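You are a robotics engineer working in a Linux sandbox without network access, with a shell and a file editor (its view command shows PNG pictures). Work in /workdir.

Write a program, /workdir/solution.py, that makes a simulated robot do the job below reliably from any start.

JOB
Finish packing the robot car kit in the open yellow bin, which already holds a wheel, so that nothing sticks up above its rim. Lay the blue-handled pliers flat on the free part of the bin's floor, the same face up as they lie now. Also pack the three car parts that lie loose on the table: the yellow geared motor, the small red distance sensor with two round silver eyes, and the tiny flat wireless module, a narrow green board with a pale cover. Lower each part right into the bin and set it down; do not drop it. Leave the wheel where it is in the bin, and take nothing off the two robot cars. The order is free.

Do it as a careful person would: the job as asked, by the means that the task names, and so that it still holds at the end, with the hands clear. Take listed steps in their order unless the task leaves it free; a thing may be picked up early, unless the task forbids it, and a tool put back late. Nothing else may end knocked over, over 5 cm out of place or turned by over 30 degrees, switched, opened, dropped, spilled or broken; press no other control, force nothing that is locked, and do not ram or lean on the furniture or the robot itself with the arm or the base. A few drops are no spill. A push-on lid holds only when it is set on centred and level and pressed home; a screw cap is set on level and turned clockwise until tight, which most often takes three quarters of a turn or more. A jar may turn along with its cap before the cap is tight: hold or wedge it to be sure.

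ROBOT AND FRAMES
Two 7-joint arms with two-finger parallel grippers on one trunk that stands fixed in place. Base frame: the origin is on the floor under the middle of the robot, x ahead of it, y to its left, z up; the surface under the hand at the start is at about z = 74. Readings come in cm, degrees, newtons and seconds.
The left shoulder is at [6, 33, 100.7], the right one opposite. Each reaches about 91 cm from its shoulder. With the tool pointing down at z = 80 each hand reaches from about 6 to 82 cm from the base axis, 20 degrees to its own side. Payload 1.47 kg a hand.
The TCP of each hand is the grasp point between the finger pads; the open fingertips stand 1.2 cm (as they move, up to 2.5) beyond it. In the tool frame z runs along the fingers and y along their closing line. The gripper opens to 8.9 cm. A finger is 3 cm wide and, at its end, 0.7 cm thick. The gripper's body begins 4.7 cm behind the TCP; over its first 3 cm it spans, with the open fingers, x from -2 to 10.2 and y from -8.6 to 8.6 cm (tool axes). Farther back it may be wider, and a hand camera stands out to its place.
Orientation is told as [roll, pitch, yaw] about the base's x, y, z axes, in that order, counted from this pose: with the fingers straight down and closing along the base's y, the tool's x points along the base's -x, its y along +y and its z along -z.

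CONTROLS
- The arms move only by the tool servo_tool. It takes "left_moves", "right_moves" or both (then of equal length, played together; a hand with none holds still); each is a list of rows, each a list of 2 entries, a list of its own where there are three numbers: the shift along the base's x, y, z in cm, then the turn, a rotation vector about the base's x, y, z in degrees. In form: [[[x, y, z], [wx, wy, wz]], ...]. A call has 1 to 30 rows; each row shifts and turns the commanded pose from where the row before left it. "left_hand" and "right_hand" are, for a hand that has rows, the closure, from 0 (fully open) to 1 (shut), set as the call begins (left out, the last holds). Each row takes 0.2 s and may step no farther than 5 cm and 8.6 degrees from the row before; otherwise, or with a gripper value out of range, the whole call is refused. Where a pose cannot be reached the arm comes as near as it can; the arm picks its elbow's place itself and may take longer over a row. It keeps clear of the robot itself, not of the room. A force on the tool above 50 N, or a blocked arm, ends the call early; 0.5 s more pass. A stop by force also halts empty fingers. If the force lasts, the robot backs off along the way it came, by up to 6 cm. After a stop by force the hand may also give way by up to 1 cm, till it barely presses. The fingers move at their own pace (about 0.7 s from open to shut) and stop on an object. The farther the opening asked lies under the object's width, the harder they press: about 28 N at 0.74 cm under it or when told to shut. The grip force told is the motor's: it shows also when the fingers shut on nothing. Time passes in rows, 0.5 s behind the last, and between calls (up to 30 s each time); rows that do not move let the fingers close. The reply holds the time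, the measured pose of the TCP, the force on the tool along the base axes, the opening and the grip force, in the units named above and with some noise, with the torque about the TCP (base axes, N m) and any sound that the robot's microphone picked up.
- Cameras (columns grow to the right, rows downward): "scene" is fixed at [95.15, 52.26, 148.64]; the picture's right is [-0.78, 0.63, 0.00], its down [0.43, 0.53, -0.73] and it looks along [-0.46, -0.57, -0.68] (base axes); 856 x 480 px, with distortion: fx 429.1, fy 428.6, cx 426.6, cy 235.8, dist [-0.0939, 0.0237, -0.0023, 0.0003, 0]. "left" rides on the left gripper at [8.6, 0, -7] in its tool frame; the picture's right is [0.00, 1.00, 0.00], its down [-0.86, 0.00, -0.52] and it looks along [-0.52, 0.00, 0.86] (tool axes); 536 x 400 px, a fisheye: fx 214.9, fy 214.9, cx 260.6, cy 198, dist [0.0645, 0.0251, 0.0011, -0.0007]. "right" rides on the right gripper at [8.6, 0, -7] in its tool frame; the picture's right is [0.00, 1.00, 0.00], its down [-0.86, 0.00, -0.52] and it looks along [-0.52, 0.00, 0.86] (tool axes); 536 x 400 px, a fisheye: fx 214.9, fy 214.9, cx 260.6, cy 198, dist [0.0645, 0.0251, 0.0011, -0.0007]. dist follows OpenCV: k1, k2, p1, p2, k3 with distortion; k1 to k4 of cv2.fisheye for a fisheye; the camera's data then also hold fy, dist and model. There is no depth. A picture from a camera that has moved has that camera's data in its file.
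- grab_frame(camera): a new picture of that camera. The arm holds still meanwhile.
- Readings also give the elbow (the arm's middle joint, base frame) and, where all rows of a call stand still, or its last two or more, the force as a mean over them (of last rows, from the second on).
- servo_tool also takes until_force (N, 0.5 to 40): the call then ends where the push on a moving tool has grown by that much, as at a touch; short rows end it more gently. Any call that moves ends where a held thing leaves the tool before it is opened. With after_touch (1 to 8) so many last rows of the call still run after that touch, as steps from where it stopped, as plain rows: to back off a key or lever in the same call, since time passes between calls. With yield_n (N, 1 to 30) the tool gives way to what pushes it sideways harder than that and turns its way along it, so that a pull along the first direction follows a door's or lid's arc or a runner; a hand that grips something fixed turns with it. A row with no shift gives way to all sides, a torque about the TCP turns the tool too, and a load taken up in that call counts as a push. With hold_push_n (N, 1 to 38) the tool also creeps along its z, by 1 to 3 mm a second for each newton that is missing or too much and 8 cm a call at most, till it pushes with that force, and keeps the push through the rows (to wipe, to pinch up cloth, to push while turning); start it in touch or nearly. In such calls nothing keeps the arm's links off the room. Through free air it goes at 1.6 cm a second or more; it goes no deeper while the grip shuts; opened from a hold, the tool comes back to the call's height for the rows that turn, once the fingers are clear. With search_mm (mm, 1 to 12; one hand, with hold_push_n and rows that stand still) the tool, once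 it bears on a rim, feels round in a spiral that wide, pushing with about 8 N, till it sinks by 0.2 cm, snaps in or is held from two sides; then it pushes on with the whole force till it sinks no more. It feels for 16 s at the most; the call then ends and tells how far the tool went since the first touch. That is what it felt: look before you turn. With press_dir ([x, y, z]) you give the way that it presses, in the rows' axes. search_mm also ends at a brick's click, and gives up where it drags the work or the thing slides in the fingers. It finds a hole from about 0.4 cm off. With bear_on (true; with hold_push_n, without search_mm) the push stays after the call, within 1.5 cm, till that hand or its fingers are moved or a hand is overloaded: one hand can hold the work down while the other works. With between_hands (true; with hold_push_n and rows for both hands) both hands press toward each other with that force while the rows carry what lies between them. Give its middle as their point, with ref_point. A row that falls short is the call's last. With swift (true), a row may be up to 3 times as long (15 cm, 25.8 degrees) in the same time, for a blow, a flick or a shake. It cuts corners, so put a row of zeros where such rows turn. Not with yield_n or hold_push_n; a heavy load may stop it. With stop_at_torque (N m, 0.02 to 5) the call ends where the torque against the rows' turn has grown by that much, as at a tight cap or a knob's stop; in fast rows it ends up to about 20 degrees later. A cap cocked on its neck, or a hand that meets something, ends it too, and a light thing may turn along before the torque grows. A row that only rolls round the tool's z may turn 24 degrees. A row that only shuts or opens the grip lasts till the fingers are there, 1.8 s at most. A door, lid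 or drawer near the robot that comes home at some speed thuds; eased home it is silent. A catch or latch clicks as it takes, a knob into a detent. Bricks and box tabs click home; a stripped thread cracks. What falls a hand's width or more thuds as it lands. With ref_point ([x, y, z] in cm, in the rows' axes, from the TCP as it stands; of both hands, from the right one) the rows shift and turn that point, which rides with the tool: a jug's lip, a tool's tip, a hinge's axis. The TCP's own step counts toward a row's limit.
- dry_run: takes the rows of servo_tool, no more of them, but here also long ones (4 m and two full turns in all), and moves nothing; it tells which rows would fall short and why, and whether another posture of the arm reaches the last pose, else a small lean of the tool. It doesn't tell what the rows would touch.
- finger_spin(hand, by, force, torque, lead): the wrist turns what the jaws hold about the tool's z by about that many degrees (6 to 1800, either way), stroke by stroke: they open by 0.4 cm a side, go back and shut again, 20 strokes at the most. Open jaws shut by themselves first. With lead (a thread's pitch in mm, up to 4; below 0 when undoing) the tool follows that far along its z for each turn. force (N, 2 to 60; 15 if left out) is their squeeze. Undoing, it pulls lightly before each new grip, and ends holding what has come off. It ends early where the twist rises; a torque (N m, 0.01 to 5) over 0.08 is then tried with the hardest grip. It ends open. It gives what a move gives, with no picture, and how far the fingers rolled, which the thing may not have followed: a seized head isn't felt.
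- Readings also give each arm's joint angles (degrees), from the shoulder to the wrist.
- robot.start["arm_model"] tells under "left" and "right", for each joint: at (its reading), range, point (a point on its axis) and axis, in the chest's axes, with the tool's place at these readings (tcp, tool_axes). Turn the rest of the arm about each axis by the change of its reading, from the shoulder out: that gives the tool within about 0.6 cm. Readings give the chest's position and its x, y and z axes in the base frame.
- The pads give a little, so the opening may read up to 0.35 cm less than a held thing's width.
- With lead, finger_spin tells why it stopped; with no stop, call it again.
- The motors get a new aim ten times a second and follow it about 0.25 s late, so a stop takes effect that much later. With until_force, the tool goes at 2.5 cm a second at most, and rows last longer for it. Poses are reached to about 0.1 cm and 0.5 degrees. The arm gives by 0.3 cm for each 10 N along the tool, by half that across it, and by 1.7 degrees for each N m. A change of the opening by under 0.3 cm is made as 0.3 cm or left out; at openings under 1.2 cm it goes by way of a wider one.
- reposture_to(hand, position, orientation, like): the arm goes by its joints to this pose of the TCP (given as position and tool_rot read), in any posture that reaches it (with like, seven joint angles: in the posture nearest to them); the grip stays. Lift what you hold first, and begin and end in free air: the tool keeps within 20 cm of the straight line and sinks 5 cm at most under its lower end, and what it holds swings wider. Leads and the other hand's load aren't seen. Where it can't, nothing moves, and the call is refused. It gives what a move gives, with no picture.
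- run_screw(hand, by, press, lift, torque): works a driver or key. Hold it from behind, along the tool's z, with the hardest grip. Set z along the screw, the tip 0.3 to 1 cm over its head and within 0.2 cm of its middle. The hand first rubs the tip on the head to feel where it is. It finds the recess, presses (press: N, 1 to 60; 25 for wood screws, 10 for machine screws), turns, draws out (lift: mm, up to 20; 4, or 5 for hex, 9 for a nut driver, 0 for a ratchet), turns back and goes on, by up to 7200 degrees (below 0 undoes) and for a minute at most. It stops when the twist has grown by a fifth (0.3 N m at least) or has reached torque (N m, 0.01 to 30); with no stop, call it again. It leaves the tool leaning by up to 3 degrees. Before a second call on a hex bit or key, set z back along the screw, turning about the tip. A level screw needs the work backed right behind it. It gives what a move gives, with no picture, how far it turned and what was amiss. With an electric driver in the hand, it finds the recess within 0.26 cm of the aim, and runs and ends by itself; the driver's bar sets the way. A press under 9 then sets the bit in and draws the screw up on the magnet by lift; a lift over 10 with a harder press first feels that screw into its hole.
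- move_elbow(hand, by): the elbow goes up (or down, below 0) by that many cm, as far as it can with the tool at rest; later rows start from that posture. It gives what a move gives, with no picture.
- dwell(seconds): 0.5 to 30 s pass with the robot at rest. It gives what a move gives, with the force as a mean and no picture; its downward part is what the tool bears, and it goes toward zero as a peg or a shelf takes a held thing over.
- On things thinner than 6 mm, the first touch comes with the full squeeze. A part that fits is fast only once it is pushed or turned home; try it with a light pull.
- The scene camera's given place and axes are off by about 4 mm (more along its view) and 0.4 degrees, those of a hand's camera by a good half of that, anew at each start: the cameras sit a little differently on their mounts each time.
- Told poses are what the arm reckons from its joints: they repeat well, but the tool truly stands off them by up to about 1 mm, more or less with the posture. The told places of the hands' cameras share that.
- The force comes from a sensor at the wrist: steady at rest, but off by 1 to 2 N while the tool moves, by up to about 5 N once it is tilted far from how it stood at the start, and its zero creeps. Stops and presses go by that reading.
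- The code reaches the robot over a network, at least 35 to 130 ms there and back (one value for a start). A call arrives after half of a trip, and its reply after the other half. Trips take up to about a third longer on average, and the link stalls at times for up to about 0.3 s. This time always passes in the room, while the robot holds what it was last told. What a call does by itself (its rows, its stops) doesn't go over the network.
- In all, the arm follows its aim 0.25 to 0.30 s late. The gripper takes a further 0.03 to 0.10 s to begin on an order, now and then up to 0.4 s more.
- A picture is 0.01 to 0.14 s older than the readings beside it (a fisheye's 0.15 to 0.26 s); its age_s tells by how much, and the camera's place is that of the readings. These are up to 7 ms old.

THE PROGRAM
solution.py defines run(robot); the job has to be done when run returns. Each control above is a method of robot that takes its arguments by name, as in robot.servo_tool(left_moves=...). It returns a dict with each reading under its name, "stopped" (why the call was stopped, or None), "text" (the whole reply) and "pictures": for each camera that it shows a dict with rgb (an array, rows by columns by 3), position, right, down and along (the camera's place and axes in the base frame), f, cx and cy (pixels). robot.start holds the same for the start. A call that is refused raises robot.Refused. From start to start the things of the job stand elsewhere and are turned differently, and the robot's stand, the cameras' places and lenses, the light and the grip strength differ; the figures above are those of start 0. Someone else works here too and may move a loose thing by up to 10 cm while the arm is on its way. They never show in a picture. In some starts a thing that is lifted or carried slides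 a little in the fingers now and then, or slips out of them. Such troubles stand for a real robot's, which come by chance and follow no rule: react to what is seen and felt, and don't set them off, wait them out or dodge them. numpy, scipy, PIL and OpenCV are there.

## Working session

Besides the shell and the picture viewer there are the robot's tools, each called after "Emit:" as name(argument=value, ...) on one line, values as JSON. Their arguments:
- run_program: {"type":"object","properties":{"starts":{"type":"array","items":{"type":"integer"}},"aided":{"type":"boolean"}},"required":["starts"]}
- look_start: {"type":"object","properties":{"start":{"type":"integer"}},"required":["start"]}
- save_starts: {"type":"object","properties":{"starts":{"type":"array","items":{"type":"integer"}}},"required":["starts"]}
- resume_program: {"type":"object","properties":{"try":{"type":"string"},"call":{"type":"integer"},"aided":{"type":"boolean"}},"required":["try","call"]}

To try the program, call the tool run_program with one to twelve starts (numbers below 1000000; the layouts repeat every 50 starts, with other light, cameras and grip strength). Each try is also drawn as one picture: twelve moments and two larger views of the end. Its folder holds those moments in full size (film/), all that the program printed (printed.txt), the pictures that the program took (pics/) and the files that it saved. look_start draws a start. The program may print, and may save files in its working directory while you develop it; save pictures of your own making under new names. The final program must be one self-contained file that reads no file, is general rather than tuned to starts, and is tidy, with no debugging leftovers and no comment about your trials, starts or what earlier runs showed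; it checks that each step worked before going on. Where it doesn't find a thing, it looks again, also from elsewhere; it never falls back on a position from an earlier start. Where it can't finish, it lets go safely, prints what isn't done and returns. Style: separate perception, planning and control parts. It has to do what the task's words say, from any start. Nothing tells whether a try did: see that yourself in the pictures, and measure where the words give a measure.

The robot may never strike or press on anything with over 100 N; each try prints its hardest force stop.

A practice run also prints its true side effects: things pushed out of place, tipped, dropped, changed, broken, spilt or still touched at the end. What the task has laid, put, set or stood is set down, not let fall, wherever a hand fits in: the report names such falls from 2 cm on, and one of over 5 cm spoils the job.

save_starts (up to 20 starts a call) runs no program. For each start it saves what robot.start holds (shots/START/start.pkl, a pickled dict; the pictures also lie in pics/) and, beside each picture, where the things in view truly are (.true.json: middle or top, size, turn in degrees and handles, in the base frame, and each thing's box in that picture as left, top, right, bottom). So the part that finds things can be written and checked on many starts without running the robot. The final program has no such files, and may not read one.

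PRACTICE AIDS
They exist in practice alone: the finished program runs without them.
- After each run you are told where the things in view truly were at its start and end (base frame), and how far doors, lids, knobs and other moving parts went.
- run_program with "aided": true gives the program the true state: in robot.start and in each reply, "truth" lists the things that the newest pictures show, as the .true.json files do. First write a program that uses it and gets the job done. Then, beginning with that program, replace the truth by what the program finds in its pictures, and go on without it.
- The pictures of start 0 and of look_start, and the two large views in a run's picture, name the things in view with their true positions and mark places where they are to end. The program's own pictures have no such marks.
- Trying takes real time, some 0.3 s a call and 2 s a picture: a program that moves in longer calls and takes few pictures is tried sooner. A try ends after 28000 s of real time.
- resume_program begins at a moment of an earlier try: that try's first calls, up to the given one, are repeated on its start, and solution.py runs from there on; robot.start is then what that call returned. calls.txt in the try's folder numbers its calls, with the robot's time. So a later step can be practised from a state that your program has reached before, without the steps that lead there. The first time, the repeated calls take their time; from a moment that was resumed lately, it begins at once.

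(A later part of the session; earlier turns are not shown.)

View /workdir/runs/037_start37/film.png

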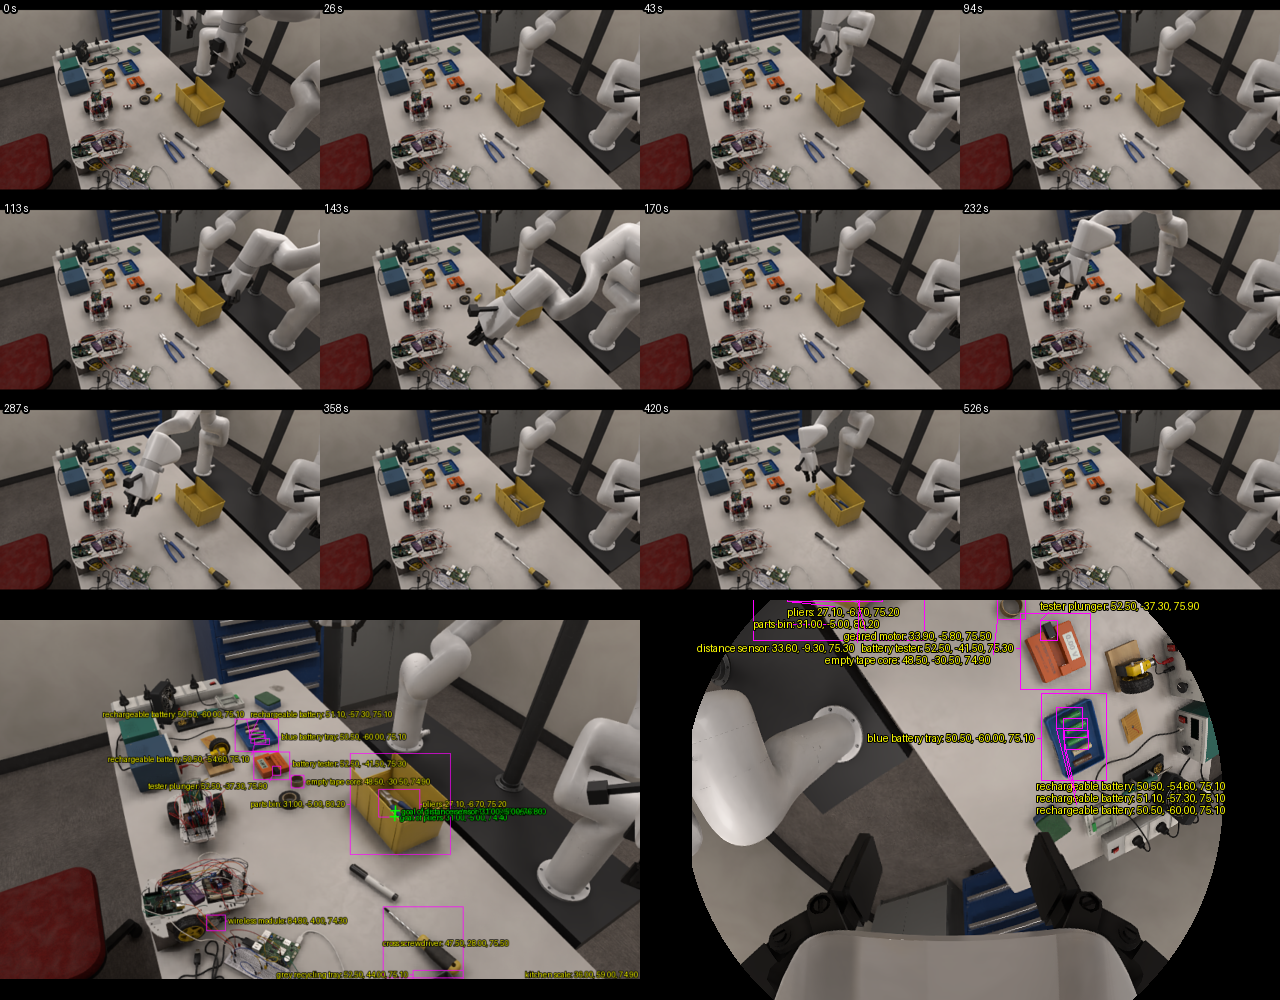

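```bash
cd /workdir; ls runs/037_start37 | grep -v '^v' ; cat dev/rv.py; cat dev/t_rake2.py; cat src/g_plan.py
```

```text
calls.txt
film
film.png
log.txt
pics
printed.txt
scene144.gz
scene182.gz
solution.py
import sys; sys.path.insert(0,'/workdir/dev'); sys.path.insert(0,'/workdir')
import numpy as np, cv2, glob, pickle, time
from cam import tile
import sol
from sol import *
np.set_printoptions(precision=2, suppress=True, linewidth=170)
class Run:
    def __init__(s,name):
        s.dir=sorted(glob.glob('/workdir/runs/%s*'%name))[0]; s.files=sorted(glob.glob(s.dir+'/v*.pkl')); s.C={}
        P=[]
        for f in s.files[:14]:
            p=pickle.load(open(f,'rb'))
            if p['stage']=='survey': P.append(p)
        for h in('left','right'):
            Q=[p for p in P if p['hand']==h]
            s.C[h]=Camera(Q[0],Pose(*Q[0]['tool'])); s.C[h].calibrate(Q)
            if hasattr(s.C[h],'balance'): s.C[h].balance([(p,Pose(*p['tool']),p['w']) for p in Q])
    def raw(s,i): return pickle.load(open(s.files[i],'rb'))
    def view(s,i):
        p=s.raw(i); v=View(s.C[p['hand']],p,Pose(*p['tool']),p['w']); v.rgb=p['rgb']; v.w=p['w']; v.stage=p['stage']
        v.truth={t['name']:t for t in p['truth'] or []}; return v
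    def stages(s): return [(i,s.raw(i)['stage']) for i in range(len(s.files))]
def bgr(v): return np.ascontiguousarray(v.rgb[...,::-1])
def dots(im,v,pts,col=(255,0,255),z=1):
    for q in v.pixels(pts): cv2.circle(im,tuple((q*z).round().astype(int)),0,col,-1)
    return im
def save(ims,cols=2,name='a'):
    while len(ims)%cols: ims.append(ims[0]*0)
    cv2.imwrite('/workdir/pics/%s.png'%name,np.vstack([np.hstack(ims[i:i+cols]) for i in range(0,len(ims),cols)]))
from data import truepose, show
def parts(M,v,pose,on_table=True):
    g=M.outline((pose.position-v.pose.position)@pose.axes); out=[]
    for n,p in g.items():
        c=sample(v.layers,v.pixels(pose.apply(p)))
        out.append('%s %s bare %.2f fit %.2f'%(n,np.median(c[:,:3],0),np.maximum(c[:,3]-1,0).mean(),likeness(n if n not in('rim','halo') else 'pale',c).mean()))
    return '\n   '.join(out)
KN={k.name:k for k in KINDS}
def carried(R,i,v):
    l=R.raw(i)['load']; return l and Sighting(KN[l['kind']],v.tool@Pose(*l['held']),1)
def truebin(v):
    t=v.truth['parts bin']; return flat_pose(*t['centre'][:2],t['yaw']) if 'centre' in t else flat_pose(*t['top'][:2],t['yaw'])
import gzip
def load_scene(path):
    d=pickle.load(gzip.open(glob.glob('/workdir/runs/'+path)[0],'rb'))
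    sc=Scene(Pose(*d['bin']),d['wheel']); c=sc.clutter
    c.solid=np.unpackbits(d['solid'])[:c.solid.size].reshape(c.solid.shape).astype(bool); c.table=d['table']
    sc.loose={KN[k]:Sighting(KN[k],Pose(*v),1) for k,v in d['loose'].items()}
    sc.packed={KN[k]:Pose(*v) for k,v in d['packed'].items()}
    K={h:Kinematics(d['start'],h) for h in('left','right')}
    r=d['readings']
    tools={h:Pose(np.array(r[h+'_position']),tool_axes(*r[h+'_tool_rot'][::-1])) for h in K}
    joints={h:np.radians(r[h+'_joint angles']) for h in K}
    loads={h:Load(KN[l[0]],KN[l[0]].sites[l[1]],Pose(*l[2]),l[3],l[4]) for h,l in d['loads'].items()}
    return sc,K,tools,joints,loads
class FakeTeam: pass
def rebuild(name,last=None,kinds=(MODULE,),poses=None):
    R=Run(name); S=R.stages(); sv=[R.view(i) for i,s in S if s=='survey']
    sc=Scout(FakeTeam()); b=find_bin(sv); sc.scene=Scene(b,find_wheel(sv,b))
    for k in KINDS: sc.note(sc.sightings(k,sv),k.sure)
    for k,p in (poses or {}).items(): sc.scene.loose[k]=Sighting(k,p,1)
    for v in sv: sc.map(v)
    for k in KINDS:
        if k not in kinds and k is not SENSOR: sc.scene.loose.pop(k,None)
    for i,s in S:
        if s in('plan','search') and (last is None or i<=last): sc.map(R.view(i))
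    return sc.scene,R
from t_rake import *
import sys
CASES2=[(n,l,p,MODULE) for n,l,p in CASES]+[('033_start21',None,None,MODULE),('033_start26',None,None,SENSOR),('035_start29',None,None,MODULE),('035_start28',21,None,MODULE)]
if __name__=='__main__':
  for n,last,poses,kind in CASES2[int(sys.argv[1])::2]:
    sc=get(n,last,poses); m=sc.loose[kind]; t=time.time(); b=sc.bin_pose.position
    if kind is MODULE: sc.loose.pop(SENSOR,None)
    p,s=plan_rake(sc,m,K,[]); out='%s %s '%(n[4:],(m.pose.position-b)[:2].round(1))
    if p:
        g=p.grasp; ld=g.load(sc.loose[PLIERS].pose); ob=sc.obstacle_field(kind,PLIERS); H=headroom(ob)
        rooms=H(np.array([q.position for q in s.track])); pts=np.vstack([q.apply(PLIERS.points()) for q in s.pliers_poses()])
        out+='%s v%+.0f f%d t%d %s| c%d s%d l%d sw%d j%s up%d out%d'%(p.hand[0],g.site.point[1],g.flip,g.tilt,'' if p.entry else 'MOVE ',s.course,s.side,s.length,s.swing,s.contact,s.run_up,s.run_out)
        out+=' | rooms %.1f min %.1f end %.1f pl %.1f intr %.0f hand %.1f caster %.1f end %s'%(rooms[0],rooms.min(),rooms[-1],H(pts).min(),intrusion(ob,H,s.pliers_poses(),PLIERS.points()),clearance(ob,s.tool_poses(ld),hand_points(1.4)),np.linalg.norm((pts-b)[:,:2]-[49,5.3],axis=1).min(),(s.track[-1].position-b)[:2].round(1))
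    print(out,'%.0fs'%(time.time()-t),flush=True)

# ======================================================================================================
# Planning
# ======================================================================================================

SAFE_Z = TABLE_Z + 26.0
STAND_OFF = 7.0
TIP_GAP = 0.1
LAST_DESCENT = 0.6
RELEASE_PLAY = 0.6
ARM_RADIUS = 6.0
REGRASP_COST = 2.0
LEVELS = (FLOOR_HEIGHT, 1.1, 2.2, 3.1)
CRADLE_ROLL = 22.0
NARROW_OPENING = 1.5
LEAST_ROOM = 0.25
EASY_REACH = 58.0


def lowest(pose, points):
    return pose.apply(points)[:, 2].min()


def at_height(pose, points, height):
    """The pose raised or lowered so that the lowest of the points is at that height."""
    return pose.shifted(UP * (height - lowest(pose, points)))


def blend(start, end, spacing, extra_yaw=0.0):
    """Poses from start (left out) to end along a straight line, with the tool's angles changing evenly."""
    first = tool_angles(start.axes)
    change = wrap(tool_angles(end.axes) - first) + [extra_yaw, 0, 0]
    count = int(np.ceil(max(np.linalg.norm(end.position - start.position) / spacing, np.abs(change).sum() / 8.0, 1)))
    return [Pose(start.position + share * (end.position - start.position), tool_axes(*(first + share * change)))
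            for share in np.arange(1, count + 1) / count]


def through(poses, spacing=3.0):
    return [pose for start, end in zip(poses, poses[1:]) if not alike(start, end, 0.05, 0.3) for pose in blend(start, end, spacing)]


def clearance(obstacles, poses, points):
    return float(obstacles(np.array([pose.apply(points) for pose in poses])).min())


def reaches(kinematics, obstacles, pose):
    """Whether the arm gets to the pose with its forearm clear of everything."""
    joints = kinematics.solve(pose)
    if joints is None:
        return False
    links = polyline(kinematics.forward(joints)[1][3:], 4.0)
    return links[:, 2].min() > TABLE_Z + ARM_RADIUS + 1 and obstacles(links).min() > ARM_RADIUS


def way_up(kinematics, obstacles, pose, points, height):
    """A pose at that height which a straight, clear line from the given pose leads to, or None."""
    top = at_height(pose, points, max(height, lowest(pose, points)))
    home = bearing(kinematics.shoulder - pose.position)
    back = -pose.axes[:, 2] * (top.position[2] - pose.position[2]) / max(-pose.axes[2, 2], 0.3) * [1, 1, 0]
    shifts = [0 * back, 0.5 * back, back] + [pull * heading(home + side) for pull in (2.5, 5, 10, 16, 24) for side in (0, 40, -40)]
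    rooms = {}
    for share, enough in ((1.0, 1.5), (0.6, 0.7)):
        needed = np.clip(share * clearance(obstacles, [pose], points) - 0.3, 0.05, enough)
        for number, end in enumerate(map(top.shifted, shifts)):
            if number not in rooms:
                rooms[number] = clearance(obstacles, blend(pose, end, 1.5), points)
            if rooms[number] > needed:
                if reaches(kinematics, obstacles, end):
                    return end
                rooms[number] = -np.inf
    return None


def viewpoint(kinematics, mount, place, tilts, height=SAFE_Z):
    """A pose with the hand that high and its camera over the place, or as near to it as the arm reaches."""
    outward = bearing(place - kinematics.shoulder)
    for pull, tilt in itertools.product((0, 3, 6, 9, 12, -4, -8), tilts):
        axes = tool_axes(outward + 180, tilt)
        pose = at_height(Pose(place - pull * heading(outward) - axes @ mount.position, axes), hand_points(FULL_OPENING), height)
        if kinematics.solve(pose.shifted(heading(outward))) is not None and kinematics.solve(pose) is not None:
            return pose
    return None


def low_viewpoint(kinematics, mount, obstacles, place):
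    """A slanting pose as low over the place as there is room for, with a pose high above that leads to it; or None."""
    points = hand_points(NARROW_OPENING)
    for height in (4.0, 7.0, 11.0, 16.0):
        pose = viewpoint(kinematics, mount, place, (45,), TABLE_Z + height)
        if pose is not None and clearance(obstacles, [pose], points) > 2.0 and reaches(kinematics, obstacles, pose):
            entry = way_up(kinematics, obstacles, pose, points, SAFE_Z)
            if entry is not None:
                return entry, pose
    return None


@dataclass
class Load:
    """A thing in the fingers: its pose in the tool frame, and its own axis that pointed up as it lay."""
    kind: Kind
    site: Site
    held: Pose
    width: float
    up: np.ndarray

    @property
    def points(self):
        return np.vstack([hand_points(round(self.width, 1)), self.held.apply(self.kind.points(0.9))])

    def sighting(self, tool):
        return Sighting(self.kind, tool @ self.held, 0.0)

    def free_side_rise(self, tool):
        return np.degrees(np.arcsin((tool.axes @ self.held.axes @ self.site.free_side)[2]))

    def cradled(self, tool, rise=CRADLE_ROLL):
        """The tool rolled so that gravity draws the pliers shut."""
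        if self.site.free_side is None:
            return tool
        length = np.cross(tool.axes @ self.held.axes @ self.site.free_side, UP)
        roll = length / np.linalg.norm(length) * (rise - self.free_side_rise(tool))
        return Pose(tool.position, Rotation.from_rotvec(roll, degrees=True).as_matrix() @ tool.axes)


@dataclass
class Grasp:
    """A way to pinch a thing: at which site, from which side and how the tool is turned there."""
    kind: Kind
    site: Site
    flip: int
    skew: float
    tilt: float
    lean: float
    play: float

    @property
    def opening(self):
        skew, height = np.radians(abs(self.skew)), np.ptp(self.kind.points(20.0)[:, 2]) + 0.2
        pad_length = min(3.0, 2 * height / max(abs(np.sin(np.radians(2 * self.tilt))), 0.01))
        return min(self.site.width / np.cos(skew) + pad_length * np.tan(skew) + 2 * self.play, FULL_OPENING)

    def tool_pose(self, thing):
        """Fingertips just above the surface, with the low part of the pads about the site."""
        corners = thing.apply(self.kind.points(20.0))
        axes = tool_axes(bearing(thing.axes @ self.site.across) + 90 * self.flip + self.skew, self.tilt, self.lean)
        tip = tip_reach(self.site.width)
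        pad = lattice(steps(-1.5, 1.5, 0.25), [0], steps(tip - 3, tip, 0.1)) @ axes.T
        middle = pad[pad[:, 2] - pad[:, 2].min() < np.ptp(corners[:, 2]) - 0.2].mean(0)
        tips = lattice([-1.5, 1.5], np.array([-1, 1]) * (self.opening / 2 + 0.7), [tip])
        return at_height(Pose(thing.apply(self.site.point) - middle, axes), tips, corners[:, 2].min() + TIP_GAP)

    def load(self, thing):
        """How the thing sits in the fingers once the pads have squared it up."""
        local = self.tool_pose(thing).inverse() @ thing
        point, across = local.apply(self.site.point), local.axes @ self.site.across
        if self.kind is not PLIERS:
            axes = Rotation.align_vectors([[0, np.sign(across[1]), 0]], [across])[0].as_matrix() @ local.axes
            local = Pose(point - axes @ self.site.point, axes)
        up = np.eye(3)[np.argmax(np.abs(thing.axes[2]))]
        return Load(self.kind, self.site, local.shifted([0, -point[1], 0]), self.site.width, up * np.sign(thing.axes[2] @ up))

    def approach(self, thing):
        """The tool's poses along its fingers, from the stand-off down to where its last, vertical descent begins."""
        low = self.tool_pose(thing).shifted(UP * LAST_DESCENT)
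        return [low.shifted(-low.axes[:, 2] * back) for back in steps(STAND_OFF, 0.0, 1.2)]

    def same_way(self, other):
        return self.site is other.site and self.flip == other.flip and abs(self.tilt - other.tilt) < 15

    def awkwardness(self):
        return (self.site.cost + (self.tilt / 25) ** 2 * 0.5 + abs(self.skew) / 20 + abs(self.lean) / 30
                + 0.6 * (1.0 - self.play) * (self.kind is not PLIERS))


def grasp_choices(kind, thing):
    """All ways to pinch a thing. Pads that meet it much aslant would squeeze it out."""
    for site in kind.sites:
        slant = np.degrees(np.arcsin(np.clip((thing.axes @ site.across)[2], -1, 1)))
        lengthwise = site.width > 3
        skews = (0,) if kind is PLIERS else (0, -10, 10, -18, 18) if lengthwise else (0, -15, 15, -30, 30, -42, 42)
        tilts = (0, -10, 10, -20, 20, -30, 30, 40, 48, 55, 61)
        leans = (0,) if kind is MODULE or lengthwise else (0, -10, 10, -20, 20)
        plays = (0.55,) if kind is PLIERS else (1.0, 0.5)
        for flip, skew, tilt, lean, play in itertools.product((1, -1), skews, tilts, leans, plays):
            if abs(slant + flip * lean) < 28 and not (skew and lean):
                yield Grasp(kind, site, flip, skew, tilt, lean, play)


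def grasp_room(grasp, thing, obstacles):
    """The least clearance of the hand on its way down to the grasp."""
    pose = grasp.tool_pose(thing)
    if lowest(pose, BODY_POINTS) < TABLE_Z + 0.8:
        return -1.0
    return clearance(obstacles, grasp.approach(thing) + [pose], hand_points(round(grasp.opening, 1)))


def crowding(room):
    return 2.4 * max(0.0, 1.2 - room) ** 2 + 0.25 * max(0.0, 3.0 - room)


class FloorPlan:
    """Finds where in the bin, and with the hand turned how, a held thing can be set down from above."""
    CELL = 0.25
    LOW = np.array([-24.0, -28.0, 0.0])
    HIGH = np.array([24.0, 28.0, 14.0])

    def __init__(self, scene, kind, slack=0.0):
        self.kind, self.slack = kind, slack
        axes = [steps(low, high, self.CELL) for low, high in zip(self.LOW, self.HIGH)]
        places = lattice(axes[0], axes[1], [0]).reshape(len(axes[0]), -1, 3)
        fixed, packed = scene.prisms(places, kind)
        values = np.minimum(prism_distances(fixed, axes[2]), 1.6 * prism_distances(packed, axes[2]))
        self.values, self.strides = values.ravel(), np.array(values.strides) // values.itemsize
        self.mirror = np.array([1.0 if scene.wheel[0] >= 0 else -1.0, 1.0])
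        self.last = all(other is kind or other in scene.packed for other in KINDS)
        self.shuffle = np.random.default_rng(0).permutation
        self.hand_spots = {}
        self.spots = lattice(steps(-6, 6, 0.25), steps(-10, 9, 0.25), [0])
< truncated lines 308-360 >
...w(turned.apply(thing), spots, room)
                if len(spots):
                    costs = (5.0 * np.maximum(0, 0.85 - room) ** 2 + 0.25 * np.maximum(0, 1.5 - room) + 0.4 * fall ** 2
                             + self.hindrance(turned.apply(corners), spots))
                    found.append((float(costs.min()), turned.shifted(spots[np.argmin(costs)])))
        return sorted(found, key=lambda item: item[0])


def over_bin(pose, points):
    return at_height(pose, points, TABLE_Z + RIM_HEIGHT + 2.5)


def first_reachable(kinematics, obstacles, bin_pose, options, points):
    for cost, pose in options[:40]:
        if all(reaches(kinematics, obstacles, step) for step in (bin_pose @ pose, over_bin(bin_pose @ pose, points))):
            return cost, pose
    return np.inf, None


@dataclass
class Plan:
    """Which hand takes a thing and how; without a target in the bin it first brings it out into the open."""
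    hand: str
    grasp: Grasp
    entry: Pose
    target: Pose
    level: float
    cost: float
    strain: float


def clear_grasps(grasps, thing, obstacles, shunned):
    """Those of the grasps that leave the hand room, with their costs, cheapest first."""
    queue = [(grasp.awkwardness() + 1.5 * sum(map(grasp.same_way, shunned)), number, False, grasp)
             for number, grasp in enumerate(grasps)]
    heapq.heapify(queue)
    while queue:
        cost, number, checked, grasp = heapq.heappop(queue)
        if checked:
            yield cost, grasp
        elif (room := grasp_room(grasp, thing, obstacles)) > LEAST_ROOM:
            heapq.heappush(queue, (cost + crowding(room), number, True, grasp))


def way_in(kinematics, obstacles, grasp, thing):
    """The pose high above from which an arm comes down to a grasp, or None if it cannot get there and lift the thing."""
    tool, stand_off, load = grasp.tool_pose(thing), grasp.approach(thing)[0], grasp.load(thing)
    outward = heading(bearing(thing.position - kinematics.shoulder))
    if not all(reaches(kinematics, obstacles, pose) for pose in (tool.shifted(outward), stand_off)):
        return None
    if way_up(kinematics, obstacles, lift_off(obstacles, load, tool), load.points, SAFE_Z) is None:
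        return None
    return way_up(kinematics, obstacles, stand_off, hand_points(round(grasp.opening, 1)), SAFE_Z)


def plain_set_down(floor, thing):
    """The level in the bin (its floor, if there is room) and the cost of setting down from a plain grasp."""
    grasps = [grasp for grasp in grasp_choices(floor.kind, thing)
              if grasp.awkwardness() < 0.1 and grasp.tilt >= 0]
    for level in LEVELS:
        costs = [cost for grasp in grasps for cost, _ in floor.options(grasp.load(thing), level)[:1]]
        if costs:
            return level, min(costs)
    return FLOOR_HEIGHT, 5.0


def plan_pick(scene, sighting, arms, last_hand, shunned):
    """The cheapest clear and reachable grasp, counting what it leaves for setting the thing down."""
    kind, thing = sighting.kind, sighting.pose
    obstacles, floor = scene.obstacle_field(kind), FloorPlan(scene, kind)
    level, plain_cost = plain_set_down(floor, thing)
    best, options = None, {}
    for cost, grasp in clear_grasps(grasp_choices(kind, thing), thing, obstacles, shunned):
        if best is not None and (cost + plain_cost - 0.9 >= best.cost or len(options) >= 60):
            break
        key = (id(grasp.site), grasp.flip, grasp.tilt, grasp.lean)
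        if key in options:
            continue
        load = grasp.load(thing)
        for hand, kinematics in arms.items():
            entry = way_in(kinematics, obstacles, grasp, thing)
            if entry is None:
                continue
            if key not in options:
                options[key] = floor.options(load, level)
            place_cost, target = first_reachable(kinematics, obstacles, scene.bin_pose, options[key], load.points)
            if place_cost > plain_cost + REGRASP_COST:
                place_cost, target = plain_cost + REGRASP_COST, None
            stretch = np.linalg.norm((thing.position - kinematics.shoulder)[:2])
            total = cost + place_cost + 0.005 * stretch + 0.05 * (hand != last_hand)
            if best is None or total < best.cost:
                best = Plan(hand, grasp, entry, target, level, total, cost)
    return best


def plan_set_down(scene, kinematics, load, tool, level, shunned):
    """The best tool pose at touch-down in the bin's frame, rather one that turns the tool little, or None."""
    axes = (scene.bin_pose.inverse() @ tool).axes
    options = [(cost + angle_between(pose.axes, axes) / 200 + sum(alike(pose, other, 2.0, 40.0) for other in shunned), pose)
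               for cost, pose in FloorPlan(scene, load.kind, 1.0).options(load, level)]
    options.sort(key=lambda item: item[0])
    return first_reachable(kinematics, scene.obstacle_field(), scene.bin_pose, options, load.points)[1]


def lift_off(obstacles, load, tool):
    """Where to lift a load first: straight up or, where there is more room that way, back along the fingers."""
    ends = [tool.shifted(5.0 * (1 - share) * UP - share * STAND_OFF * tool.axes[:, 2]) for share in (0.0, 0.5, 1.0)]
    return min(ends, key=lambda end: sum(np.maximum(0, 1.5 - obstacles(pose.apply(load.points))).sum() for pose in blend(tool, end, 1.0)))


def crossings(shoulder, load, start, end):
    """Ways between two poses at one height: direct, or turning the upright tool at the end, at the start or within easy reach."""
    def upright(place, pose):
        tool = load.cradled(Pose(place, tool_axes(tool_angles(pose.axes)[0])))
        return at_height(tool, load.points, lowest(start, load.points))

    hub = shoulder + EASY_REACH * heading(bearing((start.position + end.position) / 2 - shoulder))
    legs = [(load.cradled(start), load.cradled(end)), (start, load.cradled(end))]
    legs += [(upright(place, start), upright(place, end)) for place in (end.position, start.position, hub)]
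    for first, last in legs:
        short = wrap(tool_angles(last.axes)[0] - tool_angles(first.axes)[0])
        for extra_yaw in (0.0, -360.0 * np.sign(short)):
            yield through([start, first]) + blend(first, last, 3.0, extra_yaw) + through([last, end])


def plan_carry(scene, kinematics, load, tool, joints, goal):
    """Closely spaced poses on the lowest clear way to the goal, or None."""
    obstacles, points = scene.obstacle_field(), load.points
    least = max(lowest(goal, points), min(lowest(tool, points), SAFE_Z))
    for height in steps(least, max(least, SAFE_Z), 3.0):
        start, end = (way_up(kinematics, obstacles, pose, points, height) for pose in (tool, goal))
        if start is None or end is None:
            continue
        for crossing in crossings(kinematics.shoulder, load, start, end):
            poses = through([tool, start]) + crossing + through([end, goal])
            if clearance(obstacles, crossing, points) > 1.5 and kinematics.tracks(joints, poses):
                return poses
    return None


def headroom(obstacles):
    """For each place on the table, how far it lies outside (or inside) the obstacles; a hand needs more room higher up."""
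    room = np.minimum(obstacles.values[:, :, 12:].min(2) / 1.6, obstacles.values.min(2))
    room = room - ndimage.distance_transform_edt(room <= 0, obstacles.cell)
    return Field(obstacles.origin, obstacles.cell, room[..., None])


def open_place(scene, kinematics, load, tool, next_grasp=None):
    """A pose near the tool's, and turned like it, that sets the held thing down in the open with room for the next grasp."""
    obstacles, clutter, points = scene.obstacle_field(), scene.clutter, load.points
    tool = load.cradled(tool, 10.0)
    thing = (tool @ load.held).position
    margin = ndimage.distance_transform_edt(clutter.table) * clutter.CELL
    room = np.minimum(headroom(obstacles).values[..., 0], margin)[::3, ::3].ravel()
    places = lattice(clutter.axes[0][::3], clutter.axes[1][::3], [thing[2]])
    stretch = np.linalg.norm((places - kinematics.shoulder)[:, :2], axis=1)
    costs = (np.maximum(0, 6.5 - room) ** 2 + 0.1 * np.linalg.norm(places - thing, axis=1)
             + 0.5 * np.maximum(0, stretch - 66) + 0.5 * np.maximum(0, 40 - stretch))
    for index in np.argsort(costs)[:300]:
        pose = at_height(tool.shifted(places[index] - thing), points, TABLE_Z)
        if (room[index] > 3 and clearance(obstacles, [pose], points) > 1.5 and reaches(kinematics, obstacles, pose)
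                and (next_grasp is None or grasp_room(next_grasp, pose @ load.held, obstacles) > 2.0)):
            return pose
    return None


@dataclass
class Stroke:
    """A sweep of the pliers' jaws that rakes a thing out from under the clutter's edge.

    The jaws go in along their length beside the thing, push it across, swinging like a wiper, and draw back.
    They meet it at `contact` ahead of the pliers' middle.
    """
    thing: Sighting
    course: float
    side: int
    contact: float
    length: int
    swing: float
    run_up: float = 0.0
    run_out: float = 0.0

    GAP = 1.55
    PITCH = 8.0
    ROLL = 8.0

    def sweep(self):
        """Level frames on the table under the jaws while they go across, a centimetre apart."""
        pose, across = self.thing.pose, self.side * heading(self.course + 90)
        beside = (pose.apply(self.thing.kind.points(20.0)) @ across).max() - pose.position @ across + self.GAP
        frames = [flat_pose(*(pose.position + beside * across)[:2], self.course)]
        for course in self.course - self.side * self.swing * np.linspace(0, 1, self.length + 1)[1:]:
            frames.append(Pose(frames[-1].position + heading(course - 90 * self.side), turn(course)))
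        return frames

    def track(self):
        """The thing's poses while it is pushed along."""
        return [frame @ self.sweep[0].inverse() @ self.thing.pose for frame in self.sweep]

    def pliers_poses(self, roll=0.0):
        first, last = self.sweep[0], self.sweep[-1]
        aside = last.shifted(self.side * last.axes[:, 1])
        frames = ([first.shifted(-back * first.axes[:, 0]) for back in steps(self.run_up, 0, 1.0)[:-1]] + self.sweep
                  + [aside.shifted(-back * last.axes[:, 0]) for back in steps(0, self.run_out, 1.5)])
        axes = turn(0, self.PITCH, roll)
        offset = at_height(Pose(-self.contact * axes[:, 0], axes), PLIERS.points(20.0), 0.0)
        return [frame @ offset for frame in frames]

    def tool_poses(self, load):
        return [pose @ load.held.inverse() for pose in self.pliers_poses(self.ROLL * load.site.free_side[1])]


def way_out(obstacles, pliers):
    """How far the pliers have to draw back along their length until their front half is free to rise, or None."""
    points, along = PLIERS.points(1.0), heading(bearing(pliers.axes[:, 0]))
    raised = np.vstack([pliers.apply(points[points[:, 0] > -3]) + UP * height for height in steps(0, 6, 1.5)])
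    return next((back for back in range(6, 20) if obstacles(raised - back * along).min() > 1.5), None)


def intrusion(obstacles, room, poses, points):
    """About how much room that may be taken (in cubic cm) the points go through; it counts the more, the deeper it lies."""
    swept = np.vstack([pose.apply(points) for pose in poses])
    cells = 0.5 * np.unique(np.round(swept[obstacles(swept) < LEAST_ROOM] / 0.5), axis=0)
    return (0.5 + (np.minimum(room(cells), 0) / 4) ** 4).sum() / 8 if len(cells) else 0.0


def rated_strokes(scene, sighting):
    """Strokes with their costs, cheapest first: they keep out of the clutter and leave the thing in the open."""
    obstacles = scene.obstacle_field(sighting.kind, PLIERS)
    room, points = headroom(obstacles), PLIERS.points()
    rated = []
    shapes = [(length, swing) for length in (6, 9, 12, 15) for swing in (0, 20, 40, 60) if swing <= 5 * length]
    for course, side, contact, shape in itertools.product(range(-90, 91, 10), (1, -1), (5.2, 6.2), shapes):
        stroke = Stroke(sighting, course, side, contact, *shape)
        rooms = room(np.array([pose.position for pose in stroke.track]))
        if rooms[-1] < max(rooms[0], 0) + 1.0:
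            continue
        pliers = stroke.pliers_poses()
        stroke.run_up, stroke.run_out = way_out(obstacles, pliers[0]), way_out(obstacles, pliers[-1])
        if stroke.run_up is None or stroke.run_out is None:
            continue
        pliers = stroke.pliers_poses()
        if clearance(obstacles, pliers[::2], points[points[:, 0] < -3]) > LEAST_ROOM:
            cost = (0.1 * intrusion(obstacles, room, pliers, points)
                    + 0.2 * intrusion(obstacles, room, stroke.track, sighting.kind.points())
                    + 1.5 * (rooms[0] - rooms.min()) + 0.2 * max(0.0, 6.0 - rooms[-1]) ** 2 + 2.0 * (contact - 5.2)
                    + 0.1 * stroke.length + 0.01 * stroke.swing + 0.15 * stroke.track[-1].position[0])
            rated.append((cost, stroke))
    return sorted(rated, key=lambda item: item[0])


def rake_picks(scene, arms, shunned):
    """Picks of the pliers far back on a handle. Those without an entry have no room where the pliers lie now."""
    pliers, obstacles = scene.loose[PLIERS].pose, scene.obstacle_field(PLIERS)
    grasps = [grasp for grasp in grasp_choices(PLIERS, pliers) if grasp.site.point[0] < -3 and not grasp.lean and grasp.tilt < 50]
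    costs = {id(grasp): cost for cost, grasp in clear_grasps(grasps, pliers, obstacles, shunned)}
    for grasp, (hand, kinematics) in itertools.product(grasps, arms.items()):
        entry = way_in(kinematics, obstacles, grasp, pliers) if id(grasp) in costs else None
        cost = costs[id(grasp)] if entry else grasp.awkwardness() + 2 * REGRASP_COST
        yield Plan(hand, grasp, entry, None, FLOOR_HEIGHT, cost, cost)


def plan_rake(scene, sighting, arms, shunned):
    """A pick of the pliers and a stroke to make with them; two Nones if there is none."""
    obstacles = scene.obstacle_field(sighting.kind, PLIERS)
    picks = [(pick, pick.grasp.load(scene.loose[PLIERS].pose)) for pick in rake_picks(scene, arms, shunned)]
    best, least = (None, None), np.inf
    for (stroke_cost, stroke), (pick, load) in itertools.product(rated_strokes(scene, sighting), picks):
        if stroke_cost + pick.cost >= least:
            continue
        kinematics, tools = arms[pick.hand], stroke.tool_poses(load)
        room = clearance(obstacles, tools, hand_points(round(load.width, 1)))
        cost = stroke_cost + pick.cost + 2 * crowding(room)
        if (room > 0.7 and cost < least and all(reaches(kinematics, obstacles, tool) for tool in tools[::4])
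                and kinematics.tracks(kinematics.solve(tools[0]), tools)
                and all(way_up(kinematics, obstacles, tool.shifted(UP * 2), load.points, SAFE_Z) for tool in (tools[0], tools[-1]))):
            best, least = (pick, stroke), cost
    return best
```

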